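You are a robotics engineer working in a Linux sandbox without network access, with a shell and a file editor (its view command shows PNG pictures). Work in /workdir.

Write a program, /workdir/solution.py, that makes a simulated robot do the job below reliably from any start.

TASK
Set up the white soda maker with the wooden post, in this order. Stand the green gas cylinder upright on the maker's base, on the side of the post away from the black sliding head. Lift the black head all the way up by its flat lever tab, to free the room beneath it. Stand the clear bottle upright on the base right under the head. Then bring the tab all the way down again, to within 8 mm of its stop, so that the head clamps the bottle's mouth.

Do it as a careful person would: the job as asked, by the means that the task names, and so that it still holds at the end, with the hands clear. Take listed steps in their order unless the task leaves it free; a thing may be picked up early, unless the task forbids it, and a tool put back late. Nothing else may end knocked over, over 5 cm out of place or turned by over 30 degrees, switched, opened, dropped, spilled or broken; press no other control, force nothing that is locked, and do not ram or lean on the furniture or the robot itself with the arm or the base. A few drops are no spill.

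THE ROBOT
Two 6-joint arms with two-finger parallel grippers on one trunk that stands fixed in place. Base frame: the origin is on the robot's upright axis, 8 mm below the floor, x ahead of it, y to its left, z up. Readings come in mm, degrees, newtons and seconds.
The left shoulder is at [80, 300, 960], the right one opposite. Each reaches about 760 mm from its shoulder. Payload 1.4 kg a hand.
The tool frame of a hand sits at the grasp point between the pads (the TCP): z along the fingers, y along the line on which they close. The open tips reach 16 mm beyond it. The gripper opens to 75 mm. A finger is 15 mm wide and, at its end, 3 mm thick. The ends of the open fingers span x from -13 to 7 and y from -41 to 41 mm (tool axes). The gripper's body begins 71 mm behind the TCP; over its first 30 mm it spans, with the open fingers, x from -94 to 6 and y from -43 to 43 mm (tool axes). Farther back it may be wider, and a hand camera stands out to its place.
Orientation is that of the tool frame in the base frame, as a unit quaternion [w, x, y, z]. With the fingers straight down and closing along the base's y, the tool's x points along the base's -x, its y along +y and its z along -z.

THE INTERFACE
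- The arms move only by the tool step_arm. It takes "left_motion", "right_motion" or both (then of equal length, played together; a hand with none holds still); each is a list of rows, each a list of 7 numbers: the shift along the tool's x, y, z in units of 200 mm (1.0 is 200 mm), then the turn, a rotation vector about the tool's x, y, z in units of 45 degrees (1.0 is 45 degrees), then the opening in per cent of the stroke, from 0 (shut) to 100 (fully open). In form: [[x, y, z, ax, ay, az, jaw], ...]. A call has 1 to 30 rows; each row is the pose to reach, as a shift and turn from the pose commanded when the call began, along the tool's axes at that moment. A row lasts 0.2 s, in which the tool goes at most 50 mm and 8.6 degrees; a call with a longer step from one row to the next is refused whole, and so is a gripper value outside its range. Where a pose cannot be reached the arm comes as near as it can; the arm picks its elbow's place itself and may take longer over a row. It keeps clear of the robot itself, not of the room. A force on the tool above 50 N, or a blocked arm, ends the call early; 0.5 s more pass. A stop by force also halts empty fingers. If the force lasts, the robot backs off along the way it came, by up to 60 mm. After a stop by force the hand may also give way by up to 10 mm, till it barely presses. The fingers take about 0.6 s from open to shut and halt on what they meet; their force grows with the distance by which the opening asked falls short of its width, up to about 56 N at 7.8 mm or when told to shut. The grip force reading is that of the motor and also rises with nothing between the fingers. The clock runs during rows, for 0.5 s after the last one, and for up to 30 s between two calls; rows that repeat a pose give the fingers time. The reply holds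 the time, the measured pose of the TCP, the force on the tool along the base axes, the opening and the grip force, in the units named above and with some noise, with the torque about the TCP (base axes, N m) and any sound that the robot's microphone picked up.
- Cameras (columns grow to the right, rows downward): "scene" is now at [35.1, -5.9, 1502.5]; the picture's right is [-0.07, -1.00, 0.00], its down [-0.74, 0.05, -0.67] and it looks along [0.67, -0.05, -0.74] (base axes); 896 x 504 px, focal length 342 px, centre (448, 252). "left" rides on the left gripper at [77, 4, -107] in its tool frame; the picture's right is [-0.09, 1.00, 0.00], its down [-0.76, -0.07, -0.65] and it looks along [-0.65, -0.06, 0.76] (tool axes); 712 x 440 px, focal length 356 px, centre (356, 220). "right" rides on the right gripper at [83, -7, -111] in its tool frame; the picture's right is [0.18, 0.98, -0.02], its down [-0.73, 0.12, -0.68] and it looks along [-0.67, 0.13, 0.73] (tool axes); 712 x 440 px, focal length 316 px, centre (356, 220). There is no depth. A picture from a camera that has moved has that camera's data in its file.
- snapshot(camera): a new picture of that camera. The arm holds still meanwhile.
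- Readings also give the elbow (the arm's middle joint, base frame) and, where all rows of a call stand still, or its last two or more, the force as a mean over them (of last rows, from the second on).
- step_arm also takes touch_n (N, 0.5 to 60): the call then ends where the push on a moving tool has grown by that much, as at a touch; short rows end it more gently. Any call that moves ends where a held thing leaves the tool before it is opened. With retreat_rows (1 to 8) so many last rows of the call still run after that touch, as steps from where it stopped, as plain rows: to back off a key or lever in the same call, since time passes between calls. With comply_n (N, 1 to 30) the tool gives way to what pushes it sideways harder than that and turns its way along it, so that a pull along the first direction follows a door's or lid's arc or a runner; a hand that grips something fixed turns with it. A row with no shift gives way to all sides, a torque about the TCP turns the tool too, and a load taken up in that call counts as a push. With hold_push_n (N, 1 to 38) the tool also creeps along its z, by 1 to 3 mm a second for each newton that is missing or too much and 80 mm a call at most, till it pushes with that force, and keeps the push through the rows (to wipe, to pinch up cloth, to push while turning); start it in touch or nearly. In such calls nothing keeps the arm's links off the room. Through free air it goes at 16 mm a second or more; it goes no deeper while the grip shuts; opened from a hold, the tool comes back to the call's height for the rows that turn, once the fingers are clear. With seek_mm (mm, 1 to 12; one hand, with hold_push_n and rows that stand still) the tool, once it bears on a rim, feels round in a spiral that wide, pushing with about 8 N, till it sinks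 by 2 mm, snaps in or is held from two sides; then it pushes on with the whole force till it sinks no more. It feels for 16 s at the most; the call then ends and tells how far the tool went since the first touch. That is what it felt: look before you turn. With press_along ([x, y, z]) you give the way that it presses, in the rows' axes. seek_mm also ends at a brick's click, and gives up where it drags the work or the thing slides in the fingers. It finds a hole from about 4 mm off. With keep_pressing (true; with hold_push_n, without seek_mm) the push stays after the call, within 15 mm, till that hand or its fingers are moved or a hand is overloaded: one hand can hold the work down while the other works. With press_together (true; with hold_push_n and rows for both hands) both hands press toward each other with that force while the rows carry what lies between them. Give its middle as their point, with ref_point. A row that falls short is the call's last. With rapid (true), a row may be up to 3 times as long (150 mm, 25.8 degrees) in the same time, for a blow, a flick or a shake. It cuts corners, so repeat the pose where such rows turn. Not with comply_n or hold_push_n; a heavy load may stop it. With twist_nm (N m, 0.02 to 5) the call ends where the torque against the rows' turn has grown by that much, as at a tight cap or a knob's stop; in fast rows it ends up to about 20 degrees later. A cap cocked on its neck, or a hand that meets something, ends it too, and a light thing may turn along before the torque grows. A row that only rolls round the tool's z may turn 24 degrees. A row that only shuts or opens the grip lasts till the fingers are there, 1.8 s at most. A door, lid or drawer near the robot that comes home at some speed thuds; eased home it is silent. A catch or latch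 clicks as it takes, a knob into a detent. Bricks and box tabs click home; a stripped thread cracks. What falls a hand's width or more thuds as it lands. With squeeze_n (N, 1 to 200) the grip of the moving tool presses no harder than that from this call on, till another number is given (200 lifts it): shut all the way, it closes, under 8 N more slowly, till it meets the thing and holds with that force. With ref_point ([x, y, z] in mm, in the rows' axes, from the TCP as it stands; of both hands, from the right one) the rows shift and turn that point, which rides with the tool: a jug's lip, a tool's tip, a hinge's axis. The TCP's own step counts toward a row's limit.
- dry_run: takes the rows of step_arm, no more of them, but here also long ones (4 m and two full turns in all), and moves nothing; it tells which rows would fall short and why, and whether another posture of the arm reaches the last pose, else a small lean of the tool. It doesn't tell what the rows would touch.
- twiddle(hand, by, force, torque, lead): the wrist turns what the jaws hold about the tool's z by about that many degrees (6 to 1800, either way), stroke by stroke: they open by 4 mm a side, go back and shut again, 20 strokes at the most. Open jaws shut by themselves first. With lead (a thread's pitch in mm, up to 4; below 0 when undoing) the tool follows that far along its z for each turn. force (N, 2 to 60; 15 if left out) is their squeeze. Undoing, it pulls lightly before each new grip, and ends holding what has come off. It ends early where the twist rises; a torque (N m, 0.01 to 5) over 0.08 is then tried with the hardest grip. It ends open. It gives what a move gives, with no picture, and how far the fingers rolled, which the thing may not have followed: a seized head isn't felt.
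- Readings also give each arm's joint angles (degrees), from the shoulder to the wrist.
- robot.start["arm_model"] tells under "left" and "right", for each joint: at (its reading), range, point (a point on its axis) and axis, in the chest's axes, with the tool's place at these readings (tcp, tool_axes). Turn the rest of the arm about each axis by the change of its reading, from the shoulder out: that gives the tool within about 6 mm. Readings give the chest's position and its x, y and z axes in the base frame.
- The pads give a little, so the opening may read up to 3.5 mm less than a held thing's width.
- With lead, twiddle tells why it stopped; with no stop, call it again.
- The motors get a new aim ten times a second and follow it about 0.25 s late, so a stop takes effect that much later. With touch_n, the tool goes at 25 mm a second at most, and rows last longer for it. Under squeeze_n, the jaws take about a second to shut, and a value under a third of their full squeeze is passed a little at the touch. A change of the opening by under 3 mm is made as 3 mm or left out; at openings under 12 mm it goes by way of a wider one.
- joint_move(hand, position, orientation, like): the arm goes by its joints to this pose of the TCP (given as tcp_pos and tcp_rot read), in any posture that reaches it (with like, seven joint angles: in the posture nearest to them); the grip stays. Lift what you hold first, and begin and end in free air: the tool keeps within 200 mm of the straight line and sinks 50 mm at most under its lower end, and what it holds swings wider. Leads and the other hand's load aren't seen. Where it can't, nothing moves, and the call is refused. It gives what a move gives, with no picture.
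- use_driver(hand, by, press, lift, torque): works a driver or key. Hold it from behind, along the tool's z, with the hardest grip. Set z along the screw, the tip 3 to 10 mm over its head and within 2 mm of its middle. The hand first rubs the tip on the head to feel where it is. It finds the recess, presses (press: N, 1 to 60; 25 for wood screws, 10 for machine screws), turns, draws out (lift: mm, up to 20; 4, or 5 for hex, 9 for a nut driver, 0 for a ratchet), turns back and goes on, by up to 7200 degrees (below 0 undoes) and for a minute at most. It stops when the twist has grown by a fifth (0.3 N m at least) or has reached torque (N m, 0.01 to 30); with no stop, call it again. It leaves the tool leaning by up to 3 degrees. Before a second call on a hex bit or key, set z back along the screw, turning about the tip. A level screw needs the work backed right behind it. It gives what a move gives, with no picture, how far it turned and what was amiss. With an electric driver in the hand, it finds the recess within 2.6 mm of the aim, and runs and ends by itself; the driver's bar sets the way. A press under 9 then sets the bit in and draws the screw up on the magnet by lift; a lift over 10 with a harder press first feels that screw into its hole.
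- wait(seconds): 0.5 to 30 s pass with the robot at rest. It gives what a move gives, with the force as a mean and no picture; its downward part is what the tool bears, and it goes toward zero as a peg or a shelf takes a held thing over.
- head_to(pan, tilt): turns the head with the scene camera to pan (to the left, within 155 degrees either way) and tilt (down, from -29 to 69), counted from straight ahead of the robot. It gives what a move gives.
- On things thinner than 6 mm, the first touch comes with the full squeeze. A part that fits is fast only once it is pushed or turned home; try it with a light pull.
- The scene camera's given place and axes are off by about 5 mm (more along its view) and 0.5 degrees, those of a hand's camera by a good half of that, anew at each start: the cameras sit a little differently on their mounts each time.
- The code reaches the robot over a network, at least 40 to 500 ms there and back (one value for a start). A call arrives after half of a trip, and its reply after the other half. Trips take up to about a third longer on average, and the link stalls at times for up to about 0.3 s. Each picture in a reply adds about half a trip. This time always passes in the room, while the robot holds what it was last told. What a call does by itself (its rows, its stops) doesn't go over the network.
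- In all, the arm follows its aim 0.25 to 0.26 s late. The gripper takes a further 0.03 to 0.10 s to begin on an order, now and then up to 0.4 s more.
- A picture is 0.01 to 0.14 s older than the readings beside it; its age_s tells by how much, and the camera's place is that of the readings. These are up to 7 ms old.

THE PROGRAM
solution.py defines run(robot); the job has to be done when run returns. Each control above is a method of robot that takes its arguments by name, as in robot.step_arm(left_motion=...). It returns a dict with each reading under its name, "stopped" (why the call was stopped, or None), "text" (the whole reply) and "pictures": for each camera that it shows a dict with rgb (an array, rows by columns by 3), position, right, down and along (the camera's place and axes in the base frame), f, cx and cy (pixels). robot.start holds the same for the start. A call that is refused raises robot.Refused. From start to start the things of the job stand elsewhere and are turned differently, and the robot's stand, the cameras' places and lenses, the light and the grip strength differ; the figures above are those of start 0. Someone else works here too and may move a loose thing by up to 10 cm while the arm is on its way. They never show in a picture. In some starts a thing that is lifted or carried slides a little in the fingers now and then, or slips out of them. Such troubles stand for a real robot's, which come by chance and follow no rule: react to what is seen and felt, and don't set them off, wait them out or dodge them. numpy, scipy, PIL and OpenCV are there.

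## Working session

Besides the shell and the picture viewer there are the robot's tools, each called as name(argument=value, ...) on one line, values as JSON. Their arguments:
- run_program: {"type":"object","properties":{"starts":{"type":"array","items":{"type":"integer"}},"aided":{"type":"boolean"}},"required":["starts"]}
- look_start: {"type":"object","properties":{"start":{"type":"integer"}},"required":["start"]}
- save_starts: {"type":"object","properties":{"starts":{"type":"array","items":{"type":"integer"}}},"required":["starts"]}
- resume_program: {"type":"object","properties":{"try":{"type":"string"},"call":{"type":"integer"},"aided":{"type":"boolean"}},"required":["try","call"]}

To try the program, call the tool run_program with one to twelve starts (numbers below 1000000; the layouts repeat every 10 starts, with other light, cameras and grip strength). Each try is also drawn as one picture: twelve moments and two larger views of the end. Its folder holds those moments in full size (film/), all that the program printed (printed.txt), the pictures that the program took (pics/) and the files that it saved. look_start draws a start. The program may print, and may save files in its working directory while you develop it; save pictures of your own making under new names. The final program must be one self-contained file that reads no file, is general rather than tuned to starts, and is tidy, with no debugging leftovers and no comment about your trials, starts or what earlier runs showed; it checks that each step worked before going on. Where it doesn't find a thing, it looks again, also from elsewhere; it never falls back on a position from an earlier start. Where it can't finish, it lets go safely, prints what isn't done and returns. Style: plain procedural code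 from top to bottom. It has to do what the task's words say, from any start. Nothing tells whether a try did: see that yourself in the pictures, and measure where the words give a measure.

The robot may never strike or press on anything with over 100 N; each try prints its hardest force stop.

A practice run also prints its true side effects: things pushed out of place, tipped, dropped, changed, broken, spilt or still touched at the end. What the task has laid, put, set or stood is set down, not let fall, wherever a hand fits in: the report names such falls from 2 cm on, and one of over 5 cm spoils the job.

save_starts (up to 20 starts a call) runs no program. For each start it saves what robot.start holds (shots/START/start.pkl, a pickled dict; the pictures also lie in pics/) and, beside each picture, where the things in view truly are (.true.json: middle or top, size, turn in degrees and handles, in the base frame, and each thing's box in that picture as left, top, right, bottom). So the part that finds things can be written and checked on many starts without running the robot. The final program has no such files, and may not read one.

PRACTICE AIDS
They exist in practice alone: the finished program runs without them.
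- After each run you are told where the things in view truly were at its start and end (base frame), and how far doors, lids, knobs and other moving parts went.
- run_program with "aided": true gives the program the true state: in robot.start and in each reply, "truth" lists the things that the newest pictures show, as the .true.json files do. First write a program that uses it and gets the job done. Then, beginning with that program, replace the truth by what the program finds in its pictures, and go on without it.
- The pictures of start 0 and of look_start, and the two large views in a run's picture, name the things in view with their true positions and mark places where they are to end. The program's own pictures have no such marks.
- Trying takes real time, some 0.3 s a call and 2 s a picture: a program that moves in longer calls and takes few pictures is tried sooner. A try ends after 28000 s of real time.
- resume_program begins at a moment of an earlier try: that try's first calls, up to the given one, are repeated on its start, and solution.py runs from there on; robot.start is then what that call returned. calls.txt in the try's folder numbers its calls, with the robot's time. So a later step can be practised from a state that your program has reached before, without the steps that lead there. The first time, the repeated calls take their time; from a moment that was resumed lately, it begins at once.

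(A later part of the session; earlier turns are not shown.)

```bash
cd /workdir; wc -l dev/p?.py; cat dev/p1.py dev/p2.py
```

```text
  197 dev/p1.py
  320 dev/p2.py
   63 dev/p3.py
  127 dev/p4.py
  225 dev/p5.py
  320 dev/p6.py
 1252 total
"""Set up the soda maker: cylinder into its bay, head up, bottle under it, head down.

Things are found by matching their known outlines to the edges in the pictures. The same match
tells how far a hand truly lies from its readings. Lengths are in mm, poses are 4 x 4 matrices.
"""
import itertools

import cv2
import numpy as np
from scipy import ndimage
from scipy.spatial import ConvexHull
from scipy.spatial.transform import Rotation

HANDS = {"left": 1, "right": -1}
OTHER = {"left": "right", "right": "left"}
UP = np.array([0.0, 0.0, 1.0])
RANDOM = np.random.default_rng(1)
ROUNDS = 7  # how often the job is begun anew from a fresh look
WORK_HEIGHT = 885  # about where a table top is; the pictures tell its true height

# The maker's own frame: origin under the middle of its base, y toward the head, z up.
# Boxes are (low corner, high corner, rounding); round things are lists of (radius, height).
BASE = ((-70, -115, 0), (70, 115, 20), 9.5)
POST = ((-45, -30, 10), (45, 5, 305), 8)
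ROOF = ((-50, -110, 295), (50, 105, 335), 14.5)
TAB = ((-24.5, 80, 228.5), (24.5, 133.5, 239.5), 3)
DISC = [(25.5, 222.5), (25.5, 246)]
ROD = [(8, 240), (8, 290)]
BUTTON = [(19.5, 334), (19.5, 343.5)]
HEAD_Y, BUTTON_Y = 60, 30
DECK, TAB_HEIGHT, STROKE, HEAD_SLACK = 20, 234, 44, 4
TIPPING_EDGE, WEIGHT_MOMENT = -110, 1800  # lifting the tab tips the maker about this y; its weight resists, in N mm
SLOT_Y = {"cylinder": -72, "bottle": HEAD_Y}
SLOT_SLACK = {"cylinder": 11, "bottle": 7}
PROFILE = {"cylinder": [(26.6, 0), (28.7, 4), (28.7, 210), (11.5, 240), (10.6, 265)],
           "bottle": [(32.9, 0), (36, 9), (36.5, 130), (20.9, 180), (20.9, 200)]}

# Sections of a finger: (tool z, lowest tool x, highest tool x, thickness).
FINGERTIP = 16
FINGER = [(FINGERTIP, -7.3, 5.3, 2.7), (-12.5, -28, 6.6, 6.6), (-38, -50, 7, 17), (-71, -94, 7, 26)]

# What the program has learnt so far.
POSE = {}
PARENT = {"maker": "table", "head": "maker", "cylinder": "table", "bottle": "table"}
ARM = {}
CLUTTER = {}


# ---------------------------------------------------------------- poses

def shift(x=0.0, y=0.0, z=0.0):
    step = np.stack(np.broadcast_arrays(x, y, z), -1)
    result = np.tile(np.eye(4), step.shape[:-1] + (1, 1))
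    result[..., :3, 3] = step
    return result


def turn(axis, degrees):
    angle = np.radians(degrees)
    i, j = {"x": (1, 2), "y": (2, 0), "z": (0, 1)}[axis]
    result = np.tile(np.eye(4), np.shape(angle) + (1, 1))
    result[..., i, i] = result[..., j, j] = np.cos(angle)
    result[..., j, i] = np.sin(angle)
    result[..., i, j] = -np.sin(angle)
    return result


def make_pose(rotation, position):
    result = shift(*position)
    result[:3, :3] = rotation
    return result


def place_points(pose, points):
    return points @ np.swapaxes(pose[..., :3, :3], -1, -2) + pose[..., None, :3, 3]


def relative(frame, pose):
    return np.linalg.inv(frame) @ pose


def nudged(pose, change):
    """The pose shifted by change[:3] and turned about its own origin by change[3:] degrees."""
    spin = Rotation.from_rotvec(change[3:], degrees=True).as_matrix()
    return make_pose(spin @ pose[:3, :3], pose[:3, 3] + change[:3])


def difference(start, end):
    """The change that nudges start into end."""
    spin = Rotation.from_matrix(end[:3, :3] @ start[:3, :3].T).as_rotvec(degrees=True)
    return np.r_[end[:3, 3] - start[:3, 3], spin]


def facing(yaw, pitch, roll=0.0):
    """A tool that points along yaw and pitch (downward); without roll its camera hangs below."""
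    return turn("z", yaw) @ turn("y", pitch + 90) @ turn("z", roll)


def bearing(vector):
    return np.degrees(np.arctan2(vector[..., 1], vector[..., 0]))


def lean(pose):
    return np.degrees(np.arccos(min(pose[2, 2], 1.0)))


# ---------------------------------------------------------------- shapes

def solid(points):
    """A convex body as its corners, its edges and its bounding planes."""
    hull = ConvexHull(points)
    edges = np.unique(np.sort(hull.simplices[:, [0, 1, 1, 2, 2, 0]].reshape(-1, 2)), axis=0)
    return hull.points, edges, np.unique(hull.equations.round(5), axis=0)


def box_points(low, high, rounding, steps=5):
    a, b = np.meshgrid(*[np.linspace(0, np.pi / 2, steps)] * 2)
    octant = np.stack([np.cos(a) * np.cos(b), np.cos(a) * np.sin(b), np.sin(a)], -1).reshape(-1, 3)
    corner = np.subtract(high, low) / 2 - rounding + rounding * np.unique(octant.round(6), axis=0)
    signs = np.array(list(itertools.product((-1, 1), repeat=3)))
    return (np.add(high, low) / 2 + signs[:, None] * corner).reshape(-1, 3)


def ring_points(profile, y=0.0, steps=40):
    angles = np.linspace(0, 2 * np.pi, steps, endpoint=False)
    return np.array([[r * np.cos(a), y + r * np.sin(a), z] for r, z in profile for a in angles])


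def finger_points(sections, side):
    return np.array([[x, side * y, z] for z, low, high, thick in sections
                     for x in (low, high) for y in (0, thick)])


def round_solids(profile, y=0.0):
    """A round thing, cut into convex bodies where its profile bends outward."""
    radii, heights = np.transpose(profile)
    cuts = [0, *np.nonzero(np.diff(np.diff(radii) / np.diff(heights)) > 0)[0] + 1, len(profile)]
    return [solid(ring_points(profile[first:last + 1], y)) for first, last in zip(cuts, cuts[1:])]


SOLIDS = {"maker": [solid(box_points(*box)) for box in (BASE, POST, ROOF)] + round_solids(BUTTON, BUTTON_Y),
          "head": [solid(box_points(*TAB))] + round_solids(DISC, HEAD_Y) + round_solids(ROD, HEAD_Y),
          **{name: round_solids(profile) for name, profile in PROFILE.items()}}
FINGER_SOLIDS = {side: [solid(finger_points(FINGER[i:i + 2], side)) for i in range(3)] for side in (-1, 1)}
HAND_SOLIDS = [solid(box_points((-94, -48, -92), (7, 48, -59), 3, 2)),
               solid(box_points((-95, -32, -200), (-12, 32, -90), 12, 2))]
LINK_BOXES = [((-42, -42, -30), (42, 42, 300)), ((-100, -42, -42), (0, 42, 275)), ((-100, -36, -35), (32, 36, 108))]
LINK_SOLIDS = [solid(box_points(*box, 12, 2)) for box in LINK_BOXES]


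# ---------------------------------------------------------------- kinematics

SHOULDER = (60.0, 300.0, 960.0)
SHOULDER_OUT, UPPER_ARM, FOREARM, WRIST, TOOL = 20.0, 264.0, (-60.0, 0.0, 245.0), 74.0, (44.0, 0.0, 166.3)
JOINT_LOW = np.array([-140, -88, 16, -88, -88, -118])
JOINT_HIGH = np.array([140, 118, 175, 88, 88, 118])
STIFFNESS = np.array([80, 80, 80, 10, 10, 10])  # N m per radian
FRICTION = np.outer((-1, 1), (0.2, 0.6, 0.55, 0.4, 0.3, 0.25))  # degrees by which a joint trails, each way
MOST_FORCE, MOST_LEAD = 38.0, 26.5  # the peak of a push, in newtons and in degrees of lead at any joint
GIVE = np.array([0, 0, -0.55, 0, 0.07, 0])  # mm and degrees per newton that the readings don't show


def links(hand, joints):
    """The poses of shoulder, elbow, wrist pitch, wrist yaw and tool at these joint angles."""
    q = np.moveaxis(joints, -1, 0)
    foot = shift(SHOULDER[0], HANDS[hand] * SHOULDER[1], SHOULDER[2])
    shoulder = foot @ turn("z", q[0]) @ shift(SHOULDER_OUT) @ turn("y", q[1])
    elbow = shoulder @ shift(z=UPPER_ARM) @ turn("y", q[2])
    pitch = elbow @ shift(*FOREARM) @ turn("y", q[3])
    yaw = pitch @ shift(z=WRIST) @ turn("x", q[4])
    return shoulder, elbow, pitch, yaw, yaw @ turn("z", q[5]) @ shift(*TOOL)


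def joints_for(hand, tool):
    """The joint angles for a tool pose, and how many mm of reach are left."""
    wrist = (tool @ shift(*np.negative(TOOL)))[..., :3, 3] - np.multiply(SHOULDER, (1, HANDS[hand], 1))
    swing = bearing(wrist)
    rest = turn("z", -swing) @ tool
    pitch = np.arctan2(-rest[..., 2, 2], rest[..., 0, 2]) + np.pi / 2
    yaw = np.arcsin(np.clip(-rest[..., 1, 2], -1, 1))
    roll = np.arctan2(rest[..., 1, 0], rest[..., 1, 1])
    out = np.hypot(wrist[..., 0], wrist[..., 1]) - SHOULDER_OUT - WRIST * np.sin(pitch)
    up = wrist[..., 2] - WRIST * np.cos(pitch)
    span, fore = np.hypot(out, up), np.linalg.norm(FOREARM)
    bend = np.arccos(np.clip((span ** 2 - UPPER_ARM ** 2 - fore ** 2) / (2 * UPPER_ARM * fore), -1, 0.99))
    shoulder = np.arctan2(out, up) - np.arctan2(fore * np.sin(bend), UPPER_ARM + fore * np.cos(bend))
    elbow = bend - np.arctan2(FOREARM[0], FOREARM[2])
    angles = np.stack([np.radians(swing), shoulder, elbow, pitch - shoulder - elbow, yaw, roll], -1)
    return np.degrees(angles), UPPER_ARM + fore - span


def sag(hand, joints, force=UP, acts=0.0):
    """How many degrees each joint must be led ahead to exert a force that acts at this tool z."""
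    along = np.r_[force, 0] @ links(hand, joints[..., None, :] + 0.1 * np.eye(7, 6))[-1]
    places = along[..., 3] + np.expand_dims(acts, -1) * along[..., 2]
    levers = (places[..., :6] - places[..., 6:]) / np.radians(0.1) / 1000
    return np.degrees(levers / STIFFNESS)
# ---------------------------------------------------------------- readings

def lineage(name):
    return [name] + (lineage(PARENT[name]) if name in PARENT else [])


def set_pose(name, pose):
    """Move a thing in the model, with all that rides on it."""
    motion = pose @ np.linalg.inv(POSE.setdefault(name, pose))
    for other in POSE:
        if name in lineage(other):
            moved = motion @ POSE[other]
            POSE[other] = make_pose(Rotation.from_matrix(moved[:3, :3]).as_matrix(), moved[:3, 3])


def unrolled(tool):
    return facing(bearing(tool[:3, 2]), -np.degrees(np.arcsin(np.clip(tool[2, 2], -1, 1))))[:3, :3]


def with_error(hand, tool, sign):
    """The true pose for a reading (sign 1), or the reading for a true pose (sign -1)."""
    error = ARM[hand]["error"] + ARM[hand]["load"] * GIVE
    return nudged(tool, sign * np.r_[error[:3], unrolled(tool) @ error[3:]])


def take_reading(hand, reading):
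    ARM[hand]["reading"] = reading
    ARM[hand]["joints"] = joints_for(hand, reading)[0]
    set_pose(hand, with_error(hand, reading, 1))


def take_reply(reply):
    for hand in HANDS:
        rotation = Rotation.from_quat(np.roll(reply[hand + "_tcp_rot"], -1)).as_matrix()
        take_reading(hand, make_pose(rotation, reply[hand + "_tcp_pos"]))
        ARM[hand]["width"] = reply[hand + "_grip_width"]


def camera_pose(picture):
    axes = np.transpose([picture["right"], picture["down"], picture["along"]])
    return make_pose(Rotation.from_matrix(axes).as_matrix(), picture["position"])


def look(robot, camera):
    picture = robot.snapshot(camera=camera)["pictures"][camera]
    if camera in HANDS:
        take_reading(camera, camera_pose(picture) @ np.linalg.inv(ARM[camera]["bracket"]))
    return {"camera": camera, "given": camera_pose(picture), "f": picture["f"],
            "centre": np.array([picture["cx"], picture["cy"]]) - 0.5,
            "image": cv2.GaussianBlur(np.asarray(picture["rgb"], np.float32), (0, 0), 0.7)}


def begin(robot):
    for name in ("scene mount", "left mount", "right mount", "table"):
        POSE[name] = np.eye(4)
    for hand in HANDS:
        ARM[hand] = {"error": np.zeros(6), "lag": FRICTION, "sense": np.zeros(6), "load": 0.0, "opening": 75.0,
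                     "parked": False, "posted": False}
    take_reply(robot.start)
    for hand, arm in ARM.items():
        arm["bracket"] = relative(arm["reading"], camera_pose(robot.start["pictures"][hand]))
        arm["goal"] = arm["command"] = arm["reading"]


# ---------------------------------------------------------------- matching outlines to pictures

def eye(view):
    camera = view["camera"]
    carrier = POSE[camera] @ ARM[camera]["bracket"] if camera in HANDS else view["given"]
    return carrier @ POSE[camera + " mount"]


def pixels(view, seen):
    """Where points, given in the camera's frame, lie in the picture."""
    return seen[..., :2] / np.maximum(seen[..., 2:], 1.0) * view["f"] + view["centre"]


def project(view, points):
    return pixels(view, place_points(np.linalg.inv(eye(view)), points))


def in_picture(view, spots, border=3):
    return ((spots > border) & (spots < np.array(view["image"].shape[1::-1]) - 1 - border)).all(-1)


def pieces():
    """All convex bodies in the model as (owner, solid, pose); those without an owner only hide others."""
    found = [(name, part, POSE[name]) for name in SOLIDS if name in POSE for part in SOLIDS[name]]
    for hand, arm in ARM.items():
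        for side, parts in FINGER_SOLIDS.items():
            pose = POSE[hand] @ shift(y=side * arm["width"] / 2)
            found += [(owner, part, pose) for owner, part in zip((hand, hand, None), parts)]
        found += [(None, part, POSE[hand]) for part in HAND_SOLIDS]
        found += [(None, part, pose) for part, pose in zip(LINK_SOLIDS, links(hand, arm["joints"]))]
    return found


def rim(view, part, pose):
    """The corners of a convex body's silhouette, in the camera's frame."""
    near = 15.0
    seen = place_points(pose, part[0])
    a, b = seen[part[1][(seen[part[1], 2] > near).sum(1) == 1].T]
    seen = np.vstack([seen[seen[:, 2] > near], a + (b - a) * (near - a[:, 2:]) / (b - a)[:, 2:]])
    if len(seen) < 3:
        return seen[:0]
    return seen[cv2.convexHull(pixels(view, seen).astype(np.float32), returnPoints=False)[:, 0]]


def hidden_by(part, pose, seen, joined):
    """Which points lie behind a body; where it is joined to theirs, those before it count too."""
    planes = part[2] @ np.linalg.inv(pose)
    slope = seen @ planes[:, :3].T + 1e-9
    meets = (0.7 - planes[:, 3]) / slope
    enters, leaves = np.where(slope < 0, meets, 0).max(1), np.where(slope > 0, meets, np.inf).min(1)
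    return (enters < leaves) & (joined | (enters < 1))


def outline(view, name, bodies, spacing=3.0):
    """The visible silhouette of a thing: points in the camera's frame and their outward picture normals."""
    to_eye = np.linalg.inv(eye(view))
    bodies = [(owner, part, to_eye @ pose) for owner, part, pose in bodies]
    rims = [rim(view, part, pose) for _, part, pose in bodies]
    points, normals = [np.zeros((0, 3))], [np.zeros((0, 2))]
    for (owner, _, _), corners in zip(bodies, rims):
        if owner != name or len(corners) < 3:
            continue
        loop = np.vstack([corners, corners[:1]])
        sides = np.diff(pixels(view, loop), axis=0)
        lengths = np.linalg.norm(sides, axis=1) + 1e-9
        ends = np.cumsum(lengths)
        along = np.arange(0, ends[-1], spacing)
        side = np.searchsorted(ends, along)
        share = (ends[side] - along) / lengths[side]
        first, second = (share / loop[side, 2])[:, None], ((1 - share) / loop[side + 1, 2])[:, None]
        seen = (first * loop[side] + second * loop[side + 1]) / (first + second)
        spots = pixels(view, seen)
        shown = in_picture(view, spots)
        for (other, part, pose), other_corners in zip(bodies, rims):
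            if other_corners is corners or len(other_corners) < 3 or other == "bottle" != name:
                continue
            frame = pixels(view, other_corners)
            test = shown & ((spots > frame.min(0) - 2) & (spots < frame.max(0) + 2)).all(1)
            if test.any():
                shown[test] = ~hidden_by(part, pose, seen[test], other == name != "maker")
        points.append(seen[shown])
        normals.append((sides[:, ::-1] * (1, -1) / lengths[:, None])[side[shown]])
    return np.vstack(points), np.vstack(normals)


def colours(view, spots):
    spots = np.asarray(spots, np.float32)
    return cv2.remap(view["image"], spots[..., 0], spots[..., 1], cv2.INTER_CUBIC, borderMode=cv2.BORDER_REPLICATE)


def edges_across(view, spots, normals, reach, count=10):
    """For each outline point, the offsets and strengths (0 to 1) of the edges that run parallel to it."""
    offsets = np.arange(-reach - 5, reach + 5.1, 0.5)
    line = spots[:, None] + offsets[:, None] * normals[:, None]
    tangent = normals[:, None, ::-1] * (1, -1)
    strips = [colours(view, line + k * tangent) for k in (-2, -1, 0, 1, 2)]
    across = np.linalg.norm(ndimage.gaussian_filter1d(np.mean(strips, 0), 1.0, axis=1, order=1), axis=2) * 2
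    along = np.linalg.norm(2 * (strips[4] - strips[0]) + strips[3] - strips[1], axis=2) / 10
    sharp = np.maximum(across - 0.8 * ndimage.grey_opening(across, (1, 17)) - 1.5 * along, 0)
    before, here, after = across[:, :-2], across[:, 1:-1], across[:, 2:]
    strength = (sharp / (across + 2.5))[:, 1:-1] * (here > before) * (here >= after) * (abs(offsets[1:-1]) <= reach)
    exact = offsets[1:-1] + 0.25 * (after - before) / np.maximum(2 * here - before - after, 1e-3)
    best = np.argsort(-strength, axis=1)[:, :count]
    return np.take_along_axis(exact, best, 1), np.take_along_axis(strength, best, 1)


def blur_of(view, seen):
    """How many pixels an edge may lie from its model."""
    return np.hypot(0.55, 0.45 * view["f"] / seen[:, 2])


def agreement(view, name):
    """How well a thing's outline lies on edges (0 to 1), and how many of its points show."""
    seen, normals = outline(view, name, pieces())
    if not len(seen):
        return 0.0, 0
    offsets, strength = edges_across(view, pixels(view, seen), normals, 5)
    hits = np.minimum(strength / 0.35, 1) * np.exp(-0.5 * (offsets / blur_of(view, seen)[:, None] / 1.3) ** 2)
    return hits.max(1).mean(), len(seen)


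def match(views, name):
    """How well a thing's outline lies on edges in all these views."""
    scores, counts = np.transpose([agreement(view, name) for view in views])
    return scores @ counts / (counts.sum() + 5)


def pivot(name):
    return POSE[PARENT[name]] if PARENT.get(name) in HANDS else shift(*POSE[name][:3, 3])


def evidence(views, names, free, reach):
    """The edges near all outline points, and how each free coordinate moves these points."""
    rows, bodies = [], pieces()
    for view, name in itertools.product(views, names):
        seen, normals = outline(view, name, bodies, 2.5 if view["camera"] == "scene" else 4.0)
        slope = np.c_[normals, -(normals * seen[:, :2]).sum(1) / seen[:, 2]] * view["f"] / seen[:, 2:]
        columns = []
        for node, spread in free.items():
            mount = node == view["camera"] + " mount"
            frame = np.eye(4) if mount else relative(pivot(node), eye(view))
            sign = int(node in lineage(name)) - int(mount or node == view["camera"])
            push = slope @ frame[:3, :3].T
            columns.append(sign * np.c_[push, np.radians(np.cross(place_points(frame, seen), push))] * spread)
        effect = np.hstack(columns)
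        if effect.any():
            far = np.ceil(np.clip(3 * np.median(np.linalg.norm(effect, axis=1)), 5, reach))
            rows.append((effect, *edges_across(view, pixels(view, seen), normals, far), blur_of(view, seen)))
    return [np.concatenate(column) for column in zip(*rows)]


def fit(views, names, free, tries=60):
    """Move the free things, by about their given spread at most, till the named outlines lie on edges."""
    total = np.zeros(6 * len(free))
    for count, reach, widths in ((tries, 45, (7, 5, 4, 3, 2.3, 1.7, 1.3, 1)), (1, 8, (2, 1.5, 1, 1)), (1, 5, (1, 1))):
        found = evidence(views, names, free, reach) if count else None
        if not found:
            continue
        effect, offsets, strength, blur = found
        steps = RANDOM.normal(size=(count, len(total))) * np.linspace(0, 1.6, count)[:, None] ** 0.5
        narrow = np.where(np.arange(count) % 3 == 2, 0.4, 1.0)[:, None, None]
        for width in widths:
            miss = (offsets - (steps @ effect.T)[..., None]) / blur[:, None]
            likely = strength ** 2 * np.exp(-0.5 * (miss / np.maximum(width * narrow, 1)) ** 2)
            support = likely.sum(2) + 0.03
            merit = np.log(support).sum(1) / 6 - 0.5 * ((total + steps) ** 2).sum(1)
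            weight = likely / (6 * support * blur ** 2)[..., None]
            normal = (effect.T * weight.sum(2)[:, None]) @ effect + np.eye(len(total))
            steps = np.linalg.solve(normal, ((weight * offsets).sum(2) @ effect - total)[..., None])[..., 0]
        step = steps[merit.argmax()]
        total += step
        for (node, spread), part in zip(free.items(), step.reshape(-1, 6)):
            frame = pivot(node)
            set_pose(node, frame @ nudged(np.eye(4), part * spread) @ relative(frame, POSE[node]))
    for hand in set(free) & set(HANDS):
        arm = ARM[hand]
        error = difference(arm["reading"], POSE[hand])
        arm["error"] = np.r_[error[:3], error[3:] @ unrolled(arm["reading"])] - arm["load"] * GIVE


# ---------------------------------------------------------------- finding things

def edge_maps(view):
    """How clearly an edge passes near each pixel, for each of twelve directions."""
    if "maps" not in view:
        smooth = cv2.GaussianBlur(view["image"], (0, 0), 0.8)
        dx, dy = cv2.Sobel(smooth, -1, 1, 0) / 8, cv2.Sobel(smooth, -1, 0, 1) / 8
        slopes = [np.linalg.norm(dx * np.cos(a) + dy * np.sin(a), axis=2) for a in np.arange(12) * np.pi / 12]
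        maps = np.array([np.maximum(slopes[k] - 2 * slopes[k - 6], 0) / (slopes[k] + 2) for k in range(12)])
        maps = ndimage.gaussian_filter(maps, (0, 1.2, 1.2))
        view["maps"] = maps - 0.7 * ndimage.gaussian_filter(maps, (0, 7, 7))
    return view["maps"]


def candidates(view, name, cells, count):
    """The poses near those given at which a thing's outline meets the most edges."""
    maps, found = edge_maps(view), []
    steps = np.array([(x, y, 0) for x in np.arange(-50, 50, 7.2) for y in np.arange(-50, 50, 5)])
    for cell in cells:
        seen, normals = outline(view, name, [(name, part, cell) for part in SOLIDS[name]], 4.0)
        if len(seen) < 20:
            continue
        spots = pixels(view, seen + (steps @ eye(view)[:3, :3])[:, None])
        inside = in_picture(view, spots)
        u, v = np.moveaxis(spots.round().astype(int) * inside[..., None], -1, 0)
        scores = (maps[(bearing(normals) / 15).round().astype(int) % 12, v, u] * inside).sum(1) / (len(seen) + 15)
        found.append((scores.max(), shift(*steps[scores.argmax()]) @ cell))
    return [pose for _, pose in sorted(found, key=lambda entry: -entry[0])[:count]]


def colour_match(view, name):
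    """The share of a thing's middle line that has the right colour: wood, green or nearly grey."""
    heights = {"maker": (60, 220), "cylinder": (15, 220), "bottle": (15, 180)}[name]
    line = np.linspace(*[(0, -12 * (name == "maker"), z) for z in heights], 24)
    red, green, blue = colours(view, project(view, place_points(POSE[name], line))[None])[0].T + 5
    if name == "maker":
        return np.mean(red > 1.2 * blue)
    return np.mean(((green > 1.18 * red) & (blue > 0.9 * red)) == (name == "cylinder"))


def in_maker(name):
    return relative(POSE["maker"], POSE[name])[:3, 3]


def ground(name):
    """The height of what lies under a thing: the base or the table."""
    return DECK * all(abs(in_maker(name)[:2]) < BASE[1][:2])


def likely_poses(view, name):
    places = list(itertools.product(range(450, 851, 100), range(-600, 601, 100)))
    if name == "maker":
        height = POSE["maker"][2, 3] if "maker" in POSE else WORK_HEIGHT
        cells = [shift(x, y, height) @ turn("z", yaw) for x, y in places for yaw in range(-45, 46, 10) if abs(y) < 450]
        return candidates(view, name, cells, 8)
    on_table = [shift(x, y, POSE["maker"][2, 3]) for x, y in places]
    slot = POSE["maker"] @ shift(0, SLOT_Y[name], DECK)
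    return [slot] + candidates(view, name, [slot @ shift(-25)], 1) + candidates(view, name, on_table, 8)


def search(views, name, least):
    """Find a thing in the first of these views and confirm it in all. Tells whether it was found."""
    known = dict(POSE)
    spread = (10, 6, 0.5 if name in POSE else 15, 0, 0, 5) if name == "maker" else (5, 4, 0, 0, 0, 0)
    best_score, best = least, known
    for pose in likely_poses(views[0], name):
        set_pose(name, pose)
        fit(views[:1], [name], {name: spread}, 12)
        if name == "maker" or abs(in_maker(name)[2] - ground(name)) < 1:
            shown = min(agreement(views[0], name)[1] / 40, 1)
            score = match(views, name) * shown * min(0.5 + colour_match(views[0], name), 1)
            if score > best_score:
                best_score, best = score, dict(POSE)
    POSE.clear()
    POSE.update(best)
    return best is not known
```

```bash
cd /workdir; cat dev/p3.py dev/p4.py
```

```text
# ---------------------------------------------------------------- other things on the table

MAP_CORNER, MAP_CELL, MAP_SHAPE = np.array([200.0, -800.0, 0.0]), 8.0, (100, 200, 56)


def silhouettes(view):
    mask = np.zeros(view["image"].shape[:2], np.uint8)
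    for _, part, pose in pieces():
        corners = rim(view, part, relative(eye(view), pose))
        if len(corners) > 2:
            cv2.fillConvexPoly(mask, pixels(view, corners).round().astype(np.int32), 1)
    return cv2.dilate(mask, np.ones((7, 7), np.uint8)) > 0


def raised_points(main, others):
    """Points above the table that belong to no known thing, by stereo between turns of the head."""
    def texture(view):
        return view["image"] - cv2.GaussianBlur(view["image"], (0, 0), 2.0)

    def lens(view):
        return np.array([[view["f"], 0, view["centre"][0]], [0, view["f"], view["centre"][1]], [0, 0, 1]])

    camera, size = eye(main), main["image"].shape[1::-1]
    drop = camera[2, 3] - POSE["maker"][2, 3]
    nearness = np.arange(0.36, 2.1, 0.02)
    own, unknown = texture(main), ~silhouettes(main)
    layers = [np.dstack([texture(view), ~silhouettes(view)]).astype(np.float32) for view in others]
    costs = np.zeros((len(nearness),) + unknown.shape, np.float32)
    for cost, near in zip(costs, nearness):
        weight = np.zeros_like(cost)
        for view, layer in zip(others, layers):
            step = relative(eye(view), camera)
            plane = step[:3, :3] - np.outer(step[:3, 3], camera[2, :3]) * near / drop
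            warped = cv2.warpPerspective(layer, lens(view) @ plane @ np.linalg.inv(lens(main)), size,
                                         flags=cv2.INTER_LINEAR | cv2.WARP_INVERSE_MAP)
            usable = (warped[..., 3] > 0.99) & unknown
            cost += usable * np.sqrt((warped[..., :3] - own) ** 2 @ np.ones(3, np.float32))
            weight += usable
        cost[:] = (cv2.blur(cost, (7, 7)) + 3) / (cv2.blur(weight, (7, 7)) + 0.01)
    best, lowest = costs.argmin(0), costs.min(0)
    rival = np.where(abs(np.arange(len(nearness))[:, None, None] - best) > 5, costs, np.inf).min(0)
    v, u = np.nonzero(unknown & (lowest < 0.7 * costs[nearness < 1.03].min(0)) & (lowest < 0.72 * rival))
    rays = np.c_[u, v, np.ones(len(u))] @ (camera[:3, :3] @ np.linalg.inv(lens(main))).T
    points = camera[:3, 3] - rays * (drop / nearness[best[v, u]] / rays[:, 2])[:, None]
    return points[rays[:, 2] < 0]


def map_clutter(points):
    """Store the distance to the nearest other thing for all places above the table."""
    CLUTTER.clear()
    from_hands = np.min([np.linalg.norm(points - POSE[hand][:3, 3], axis=1) for hand in HANDS], 0)
    points = points[(clearance(points) > 20) & (from_hands > 200) & (points[:, 0] > 400)]
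    CLUTTER["corner"] = MAP_CORNER + (0, 0, POSE["maker"][2, 3])
    cells = ((points - CLUTTER["corner"]) / MAP_CELL).round().astype(int)
    counts = np.zeros(MAP_SHAPE)
    np.add.at(counts, tuple(cells[((cells >= 0) & (cells < MAP_SHAPE)).all(1)].T), 1)
    filled = (counts > 0) & (ndimage.uniform_filter(counts, 3) * 27 > 14)
    filled = np.flip(np.logical_or.accumulate(np.flip(filled, 2), 2), 2)
    filled &= (ndimage.uniform_filter(filled[..., 0] * 49.0, 7) > 7)[..., None]
    filled[-1, -1, 0] = True
    CLUTTER["distance"] = ndimage.distance_transform_edt(~filled) * MAP_CELL


# ---------------------------------------------------------------- moving the soft arms

def between(start, end, step, degrees):
    change = difference(start, end)
    count = int(max(np.linalg.norm(change[:3]) / step, np.linalg.norm(change[3:]) / degrees)) + 1
    return [nudged(start, change * (k + 1) / count) for k in range(count)]


def in_steps(poses, step, degrees):
    return [pose for pair in zip(poses, poses[1:]) for pose in between(*pair, step, degrees)]


def swing(robot, hand, reading):
    """Go by the joints to a pose as the motors read it, and drop all corrections."""
    turned = np.roll(Rotation.from_matrix(reading[:3, :3]).as_quat(), 1)
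    take_reply(robot.joint_move(hand=hand, position=reading[:3, 3].tolist(), orientation=turned.tolist()))
    ARM[hand].update(goal=reading, command=reading, load=0.0, lag=FRICTION, sense=np.zeros(6))


def give_up(robot, reason):
    """Let both arms rest where they are, and break off the present step."""
    for hand in HANDS:
        swing(robot, hand, ARM[hand]["reading"])
    raise RuntimeError(reason)


def send(robot, paths):
    """Play a list of commanded poses for one hand, or equally long lists for both."""
    for first in range(0, max(map(len, paths.values())), 30):
        motions = {}
        for hand, path in paths.items():
            arm, batch = ARM[hand], path[first:first + 30]
            steps = [difference(np.eye(4), relative(arm["command"], pose)) / np.repeat((200, 45), 3) for pose in batch]
            motions[hand + "_motion"] = [step.tolist() + [arm["opening"] / 0.75] for step in steps]
            arm["command"] = batch[-1]
        reply = robot.step_arm(**motions)
        take_reply(reply)
        if reply["stopped"]:
            give_up(robot, reply["stopped"])


def shares(sense):
    return np.array([1 - sense, 1 + sense]) / 2


def move(robot, hand, targets, speed=150.0, load=None):
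    """Take the true tool through the targets in straight lines, while the force that it bears goes over to load."""
    arm = ARM[hand]
    goals = [arm["goal"]] + [with_error(hand, target, -1) for target in targets]
    path = in_steps(goals, speed / 5, speed / 20)
    load = arm["load"] if load is None else load
    path += goals[-1:] * (int(abs(load - arm["load"]) / 0.8) + 1 - len(path))
    commands, before = [arm["command"]], joints_for(hand, goals[0])[0]
    for goal, borne in zip(path, np.linspace(arm["load"], load, len(path) + 1)[1:]):
        joints = joints_for(hand, goal)[0]
        arm["sense"] = np.clip(arm["sense"] + 8 * (joints - before), -1, 1)
        lag = (shares(arm["sense"]) * (arm["lag"] + 0.07 * abs(borne) * FRICTION)).sum(0)
        commands.append(links(hand, np.clip(joints + lag + borne * sag(hand, joints), JOINT_LOW, JOINT_HIGH))[-1])
        before = joints
    arm.update(goal=goals[-1], load=load)
    send(robot, {hand: in_steps(commands, 48, 8.3)})
    if np.linalg.norm(difference(arm["reading"], arm["goal"])[:3]) > 35:
        give_up(robot, f"the {hand} hand is held up")


def learn_lag(hand):
    """Lead each joint farther by what it has fallen short, and give that back."""
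    arm = ARM[hand]
    short = joints_for(hand, arm["goal"])[0] - arm["joints"]
    arm["lag"] = np.clip(arm["lag"] + short * (0.2 + 0.6 * shares(arm["sense"])), FRICTION - 1.5, FRICTION + 1.5)
    return short


def settle(robot, hand, tolerance=2.0):
    """Lead each joint on till the tool rests at its goal."""
    arm = ARM[hand]
    for _ in range(6):
        miss = difference(arm["reading"], arm["goal"])
        if np.linalg.norm(miss[:3]) < tolerance and np.linalg.norm(miss[3:]) < tolerance / 2:
            break
        arm["sense"] = np.clip(arm["sense"] + 8 * learn_lag(hand), -1, 1)
        move(robot, hand, [])


def aim(hand):
    """Where the true tool is meant to be."""
    return with_error(hand, ARM[hand]["goal"], 1)


def glide(robot, hand, target):
    """Go to the target in short steps, each of which makes up for the miss of the one before."""
    for pose in between(aim(hand), target, 12, 3):
        move(robot, hand, [pose], 40)
        learn_lag(hand)


def strength(hand, joints, direction, acts=FINGERTIP):
    """How many times this force vector the arm can exert, where it acts at this tool z."""
    lead = sag(hand, joints, direction, acts)
    room = np.where(lead > 0, JOINT_HIGH - joints, joints - JOINT_LOW).clip(2, MOST_LEAD)
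    return (room / (abs(lead) + 1e-6)).min(-1)


def acting_place(hand, joints, force):
    """The tool z at which a force has to act so that the weak wrist bears it, and the share of it that is borne.

    Jaws that hold something pass on a moment too, so the force may act behind the place where they touch.
    """
    places = np.linspace(0, -140, 57)
    borne = np.minimum(strength(hand, joints[..., None, :], force, places), 1)
    return places[borne.argmax(-1)], borne.max(-1)


def thrust(robot, peaks):
    """Let the force of each given hand swell to its peak and ebb again; a peak is (force vector, tool z)."""
    swell = np.minimum(np.arange(1, 29), np.arange(27, -1, -1)).clip(0, 12)[:, None] / 12
    paths = {}
    for hand, (force, acts) in peaks.items():
        arm = ARM[hand]
        lead = sag(hand, arm["joints"], force, acts) - arm["load"] * sag(hand, arm["joints"])
        paths[hand] = links(hand, np.clip(joints_for(hand, arm["command"])[0] + swell * lead, JOINT_LOW, JOINT_HIGH))[-1]
    send(robot, paths)


def grip(robot, hand, opening):
    ARM[hand]["opening"] = opening
    send(robot, {hand: [ARM[hand]["command"]] * 3})
```

```bash
cd /workdir; cat dev/p5.py
```

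```text
# ---------------------------------------------------------------- choosing grasps and ways

STAND_OFF, CARRY_HEIGHT, POISE = 110, 12, 12
STIFF_TAB = 30.0  # the force in newtons for which a hold on the tab is chosen
RELEASE = {"cylinder": 70.0, "bottle": 60.0, "head": 28.0}

# Balls (x, y, z, radius) that enclose a hand and a forearm.
HAND_BULK = np.array([(0, 0, 3, 16), (-18, 0, -25, 28), (-44, 0, -72, 64), (-44, 0, -125, 42), (-70, 0, -170, 78),
                      (35, 0, -110, 30), (90, 0, -115, 32)])
FOREARM_BULK = np.linspace((-50, 0, 60, 50), (-60, 0, 245, 45), 4)
BULK_RADII = np.r_[HAND_BULK[:, 3], FOREARM_BULK[:, 3]]

# The ranges in which the holds on tab and base are chosen.
TAB_CHOICES = [(112, 123), (-100, 30), (-6, 24), (-1, 1)]
BASE_CHOICES = [(-52, -10), (30, 95), (15, 70), (-100, 80), (-110, 110)]


def outside(gaps):
    return np.linalg.norm(np.maximum(gaps, 0), axis=-1) + np.minimum(gaps.max(-1), 0)


def box_distance(points, box):
    return outside(np.maximum(box[0] - points, points - box[1]))


def round_distance(points, profile):
    radii, heights = np.transpose(profile)
    x, y, z = np.moveaxis(points, -1, 0)
    return outside(np.stack([np.hypot(x, y) - np.interp(z, heights, radii), z - heights[-1], heights[0] - z], -1))


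def clearance(points, ignore=()):
    """How far each point is from all that stands on the table, and from the table."""
    flat = points.reshape(-1, 3)
    local = {name: place_points(np.linalg.inv(POSE[name]), flat) for name in SOLIDS if name not in ignore}
    gaps = [box_distance(local["maker"], box) for box in (BASE, POST, ROOF)]
    gaps += [round_distance(local["maker"] - (0, BUTTON_Y, 0), BUTTON) - 10]
    gaps += [round_distance(local[name], profile) for name, profile in PROFILE.items() if name in local]
    if "head" in local:
        gaps += [box_distance(local["head"], TAB), round_distance(local["head"] - (0, HEAD_Y, 0), DISC)]
    if "table" not in ignore:
        gaps.append(local["maker"][:, 2])
    for hand in HANDS:
        if ARM[hand]["posted"]:
            gaps += list(np.linalg.norm(flat - arm_bulk(hand, POSE[hand])[:, None], axis=2) - BULK_RADII[:, None])
    if CLUTTER:
        cells = (flat - CLUTTER["corner"]).T / MAP_CELL
        gaps.append(ndimage.map_coordinates(CLUTTER["distance"], cells, order=1, mode="nearest") / 2)
    return np.min(gaps, 0).reshape(points.shape[:-1])


def hand_balls(hand, opening):
    """The hand as balls (x, y, z, radius) in the tool's frame."""
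    z = np.arange(-71, 17, 7.25)
    top = np.interp(z, (-50, -40, -20, 16), (-94, -62, -39, -7))
    thick = np.interp(z, (-71, -50, -20, 16), (26, 22, 9, 3))
    balls = [(x, side * (opening / 2 + thick[i]), z[i], 0)
             for i in range(len(z)) for x in (top[i], top[i] / 2, 7) for side in (-1, 1)]
    balls += [(x, y, -76, 17) for x in (-80, -44, -8) for y in (-34, 0, 34)]
    balls += [(-44, 0, -110, 33), (-44, 0, -140, 33), (-44, 0, -170, 36), (-110, 0, -167, 40)]
    camera = (ARM[hand]["bracket"] @ shift(z=-10))[:3, 3]
    return np.vstack([balls, np.linspace((0, 0, -100, 12), (*camera, 22), 4)])


def thing_balls(hand, name):
    radii, heights = np.transpose(PROFILE[name])
    rings = [(np.interp(z, heights, radii), z) for z in np.linspace(0, heights[-1], 6)]
    return np.pad(place_points(relative(POSE[hand], POSE[name]), ring_points(rings, steps=12)), ((0, 0), (0, 1)))


def danger(room):
    """Near 0 with plenty of room, 1 at a touch, and rising steeply beyond."""
    return np.exp(-np.maximum(room, -10) / 3) + np.maximum(-10 - room, 0) * 5 + 0.02 * np.exp(-np.maximum(room, 0) / 20)


def touch_risk(tools, balls, ignore=()):
    return danger((clearance(place_points(tools, balls[:, :3]), ignore) - balls[:, 3]).min(-1)).sum(0)


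def posture(hand, tools):
    return joints_for(hand, shift(*-ARM[hand]["error"][:3]) @ tools)


def arm_bulk(hand, tools):
    """The middles of the balls round hand and forearm."""
    elbows = links(hand, posture(hand, tools)[0])[1]
    return np.concatenate([place_points(tools, HAND_BULK[:, :3]), place_points(elbows, FOREARM_BULK[:, :3])], -2)


def arm_risk(hand, tools):
    """The risk that the arm can't take these poses, or that its forearm touches something."""
    joints, reach = posture(hand, tools)
    degrees = np.minimum(joints - JOINT_LOW, JOINT_HIGH - joints).min(-1)
    return (danger(reach - 4) + danger(2 * degrees - 10)).sum(0) + touch_risk(links(hand, joints)[1], FOREARM_BULK)


def best_choice(judge, *bounds):
    """Seek the numbers within the bounds to which judge gives the least risk; return all that it says of them."""
    low, high = np.transpose(bounds)
    count = len(bounds) ** 2 // 2
    choices = RANDOM.uniform(low, high, (60 * count, len(bounds)))
    choices = choices[np.argsort(judge(*choices.T)[0])[:count]]
    for spread in np.geomspace(0.5, 0.03, 3 * len(bounds)):
        steps = RANDOM.normal(size=(count, 10, len(bounds))) * RANDOM.random((count, 10, len(bounds))) ** 2
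        steps[:, 0] = 0
        trials = np.clip(choices[:, None] + spread * (high - low) * steps, low, high)
        verdict = judge(*trials.reshape(-1, len(bounds)).T)
        choices = trials[np.arange(count), verdict[0].reshape(count, 10).argmin(1)]
    return [column[verdict[0].argmin()] for column in verdict]


def backed(tool, distance):
    """The tool drawn back on a level line."""
    yaw = np.radians(bearing(tool[..., :3, 2]))
    return shift(-distance * np.cos(yaw), -distance * np.sin(yaw)) @ tool


def approach_line(tool):
    return np.array([backed(tool, distance) for distance in (0, 15, 35, 60, 85, STAND_OFF)])


def held_by(hand):
    return [name for name in PROFILE if PARENT[name] == hand]


def way_to(hand, target, most_risk=25):
    """Poses that lead to the target, bowed out as far as it takes to pass all things."""
    line = np.array(between(aim(hand), target, 20, 6))
    bow = np.sin(np.linspace(0, np.pi, len(line) + 1)[1:, None]).clip(0) ** 0.8
    held, balls = held_by(hand), hand_balls(hand, max(ARM[hand]["width"], ARM[hand]["opening"]))

    def judge(x, y, z):
        tools = shift(bow * x, bow * y, bow * z) @ line[:, None]
        risk = touch_risk(tools, balls + (0, 0, 0, 8), held) + arm_risk(hand, tools) + (x * x + y * y + z * z) / 3e5
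        for name in held:
            risk += touch_risk(tools, thing_balls(hand, name) + (0, 0, 0, 4), (name, "table")) + z / 100
        return risk, tools.swapaxes(0, 1)

    least, poses = best_choice(judge, (-200, 100), (-200, 200), (0, 30 if held else 200))
    if least > most_risk:
        raise RuntimeError(f"the {hand} hand has no clear way")
    return list(poses)


def way_in(name, side):
    """Where a thing's foot goes in the maker's frame: beside the base, over its rim, and into its slot."""
    x, y = -np.cos(np.radians(side)), np.sin(np.radians(side)) * np.sign(SLOT_Y[name])

    def clear_of(box, room):
        far = np.minimum((box[1][0] + room) / -x, (room - box[0][1] - abs(SLOT_Y[name])) / (abs(y) + 1e-6))
        return shift(far * x, SLOT_Y[name] + far * y)

    return np.array([clear_of(BASE, PROFILE[name][1][0] + 18), clear_of(ROOF, 20), shift(0 * x, SLOT_Y[name])])


def plan_stand(hand, name):
    """The risk, the grasp in the thing's frame, and the thing's poses on its way in."""
    ahead = bearing(POSE["maker"][:3, 0]) - bearing(POSE[name][:3, 0])
    heights, pitches = ((140, 195), (-14, 15)) if name == "cylinder" else ((191, 191), (-22, 10))

    def judge(height, pitch, pick, place, side):
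        grasp = shift(z=height) @ facing(ahead + pick, pitch) @ shift(z=-3)
        stations = way_in(name, side) @ turn("z", place - pick - ahead)
        picking = approach_line(POSE[name] @ grasp)
        placing = POSE["maker"] @ shift(z=DECK + 6) @ stations @ grasp
        placing = np.concatenate([placing[:2], approach_line(placing[2])])
        risk = (touch_risk(picking, hand_balls(hand, 75), [name]) + arm_risk(hand, picking)
                + touch_risk(placing, hand_balls(hand, RELEASE[name]), [name]) + arm_risk(hand, placing)
                + ((height - 180) / 200) ** 2 + (pitch / 100) ** 2 + ((pick - place) / 400) ** 2 + (side / 300) ** 2)
        return risk, grasp, stations.swapaxes(0, 1)

    return best_choice(judge, heights, pitches, (-100, 100), (-80, 80), (0, 80))


def travel(way):
    """How far the head is from its upper (way 1) or lower (way -1) stop."""
    return way * (STROKE * (way > 0) - in_maker("head")[2])


def judge_tab_grasp(hand, way, y, yaw, depth, side):
    """The risk of this hold on a stiff tab, the grasp, and the tool z at which the force would act."""
    grasp = shift(0, y, TAB_HEIGHT) @ facing(yaw, 0, np.copysign(90, side)) @ shift(z=depth - FINGERTIP)
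    overlap = depth + 1 / np.maximum(np.cos(np.radians(yaw)) / TAB[1][0], np.sin(np.radians(yaw)) / (y - TAB[1][1]))
    coming = approach_line(POSE["head"] @ grasp)
    tools = np.concatenate([coming, shift(z=way * travel(way)) @ coming[:3]])
    from_disc = round_distance(place_points(grasp, hand_balls(hand, 0)[:, :3]) - (0, HEAD_Y, 0), DISC).min(-1)
    acts, borne = np.min(acting_place(hand, posture(hand, tools[::6])[0], way * STIFF_TAB * UP), 1)
    prying = np.maximum((FINGERTIP - acts) / overlap - 1, 0)
    risk = (touch_risk(tools, hand_balls(hand, RELEASE["head"]), ["head"]) + arm_risk(hand, tools[[0, 5, 6]])
            + danger(from_disc) + danger(overlap - 10) + (prying / 2.5) ** 2 + (5 - 5 * borne) ** 2)
    return risk, grasp, acts


def judge_base_press(hand, x, y, pitch, yaw, roll):
    """The risk of pressing on the base with shut fingers, the arm's force there, and the pose just above it."""
    above = shift(x, y, DECK + 3 + POISE) @ facing(yaw, pitch, roll) @ shift(z=-FINGERTIP)
    tools = approach_line(POSE["maker"] @ above)
    pressing, balls = shift(z=-POISE) @ tools[:1], hand_balls(hand, 0)
    risk = touch_risk(tools, balls) + touch_risk(pressing, balls[balls[:, 2] < -20]) + arm_risk(hand, tools[::5])
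    return risk, strength(hand, posture(hand, pressing[0])[0], -UP), above


def side_force(lift, lift_y, hold, hold_y):
    """How hard the hands must draw tab and base apart sideways, so that a lift doesn't tip the maker."""
    tipping = lift * (lift_y - TIPPING_EDGE) - hold * (hold_y - TIPPING_EDGE) - WEIGHT_MOMENT
    return np.maximum(tipping, 0) / (TAB_HEIGHT - DECK)


def plan_lowering(hand):
    """The risk, and the grasp on the tab."""
    return best_choice(lambda *choice: judge_tab_grasp(hand, -1, *choice)[:2], *TAB_CHOICES)


def plan_lifting(hand):
    """The risk, the grasp on the tab, and the pose from which the other hand presses on the base."""
    def judge(*choice):
        lift_risk, grasp, acts = judge_tab_grasp(hand, 1, *choice[:4])
        hold_risk, hold, above = judge_base_press(OTHER[hand], *choice[4:])
        lifting = arm_bulk(hand, approach_line(POSE["head"] @ grasp)[[0, 3, 5]])
        holding = arm_bulk(OTHER[hand], POSE["maker"] @ shift(z=-POISE) @ above)
        gaps = np.linalg.norm(lifting[..., None, :] - holding[:, None], axis=-1) - BULK_RADII - BULK_RADII[:, None]
        slant = side_force(STIFF_TAB, (grasp @ shift(z=acts))[:, 1, 3], hold, above[:, 1, 3]) / hold
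        return lift_risk + hold_risk + danger(gaps.min((0, 2, 3))) + slant ** 2, grasp, above

    return best_choice(judge, *TAB_CHOICES, *BASE_CHOICES)
```

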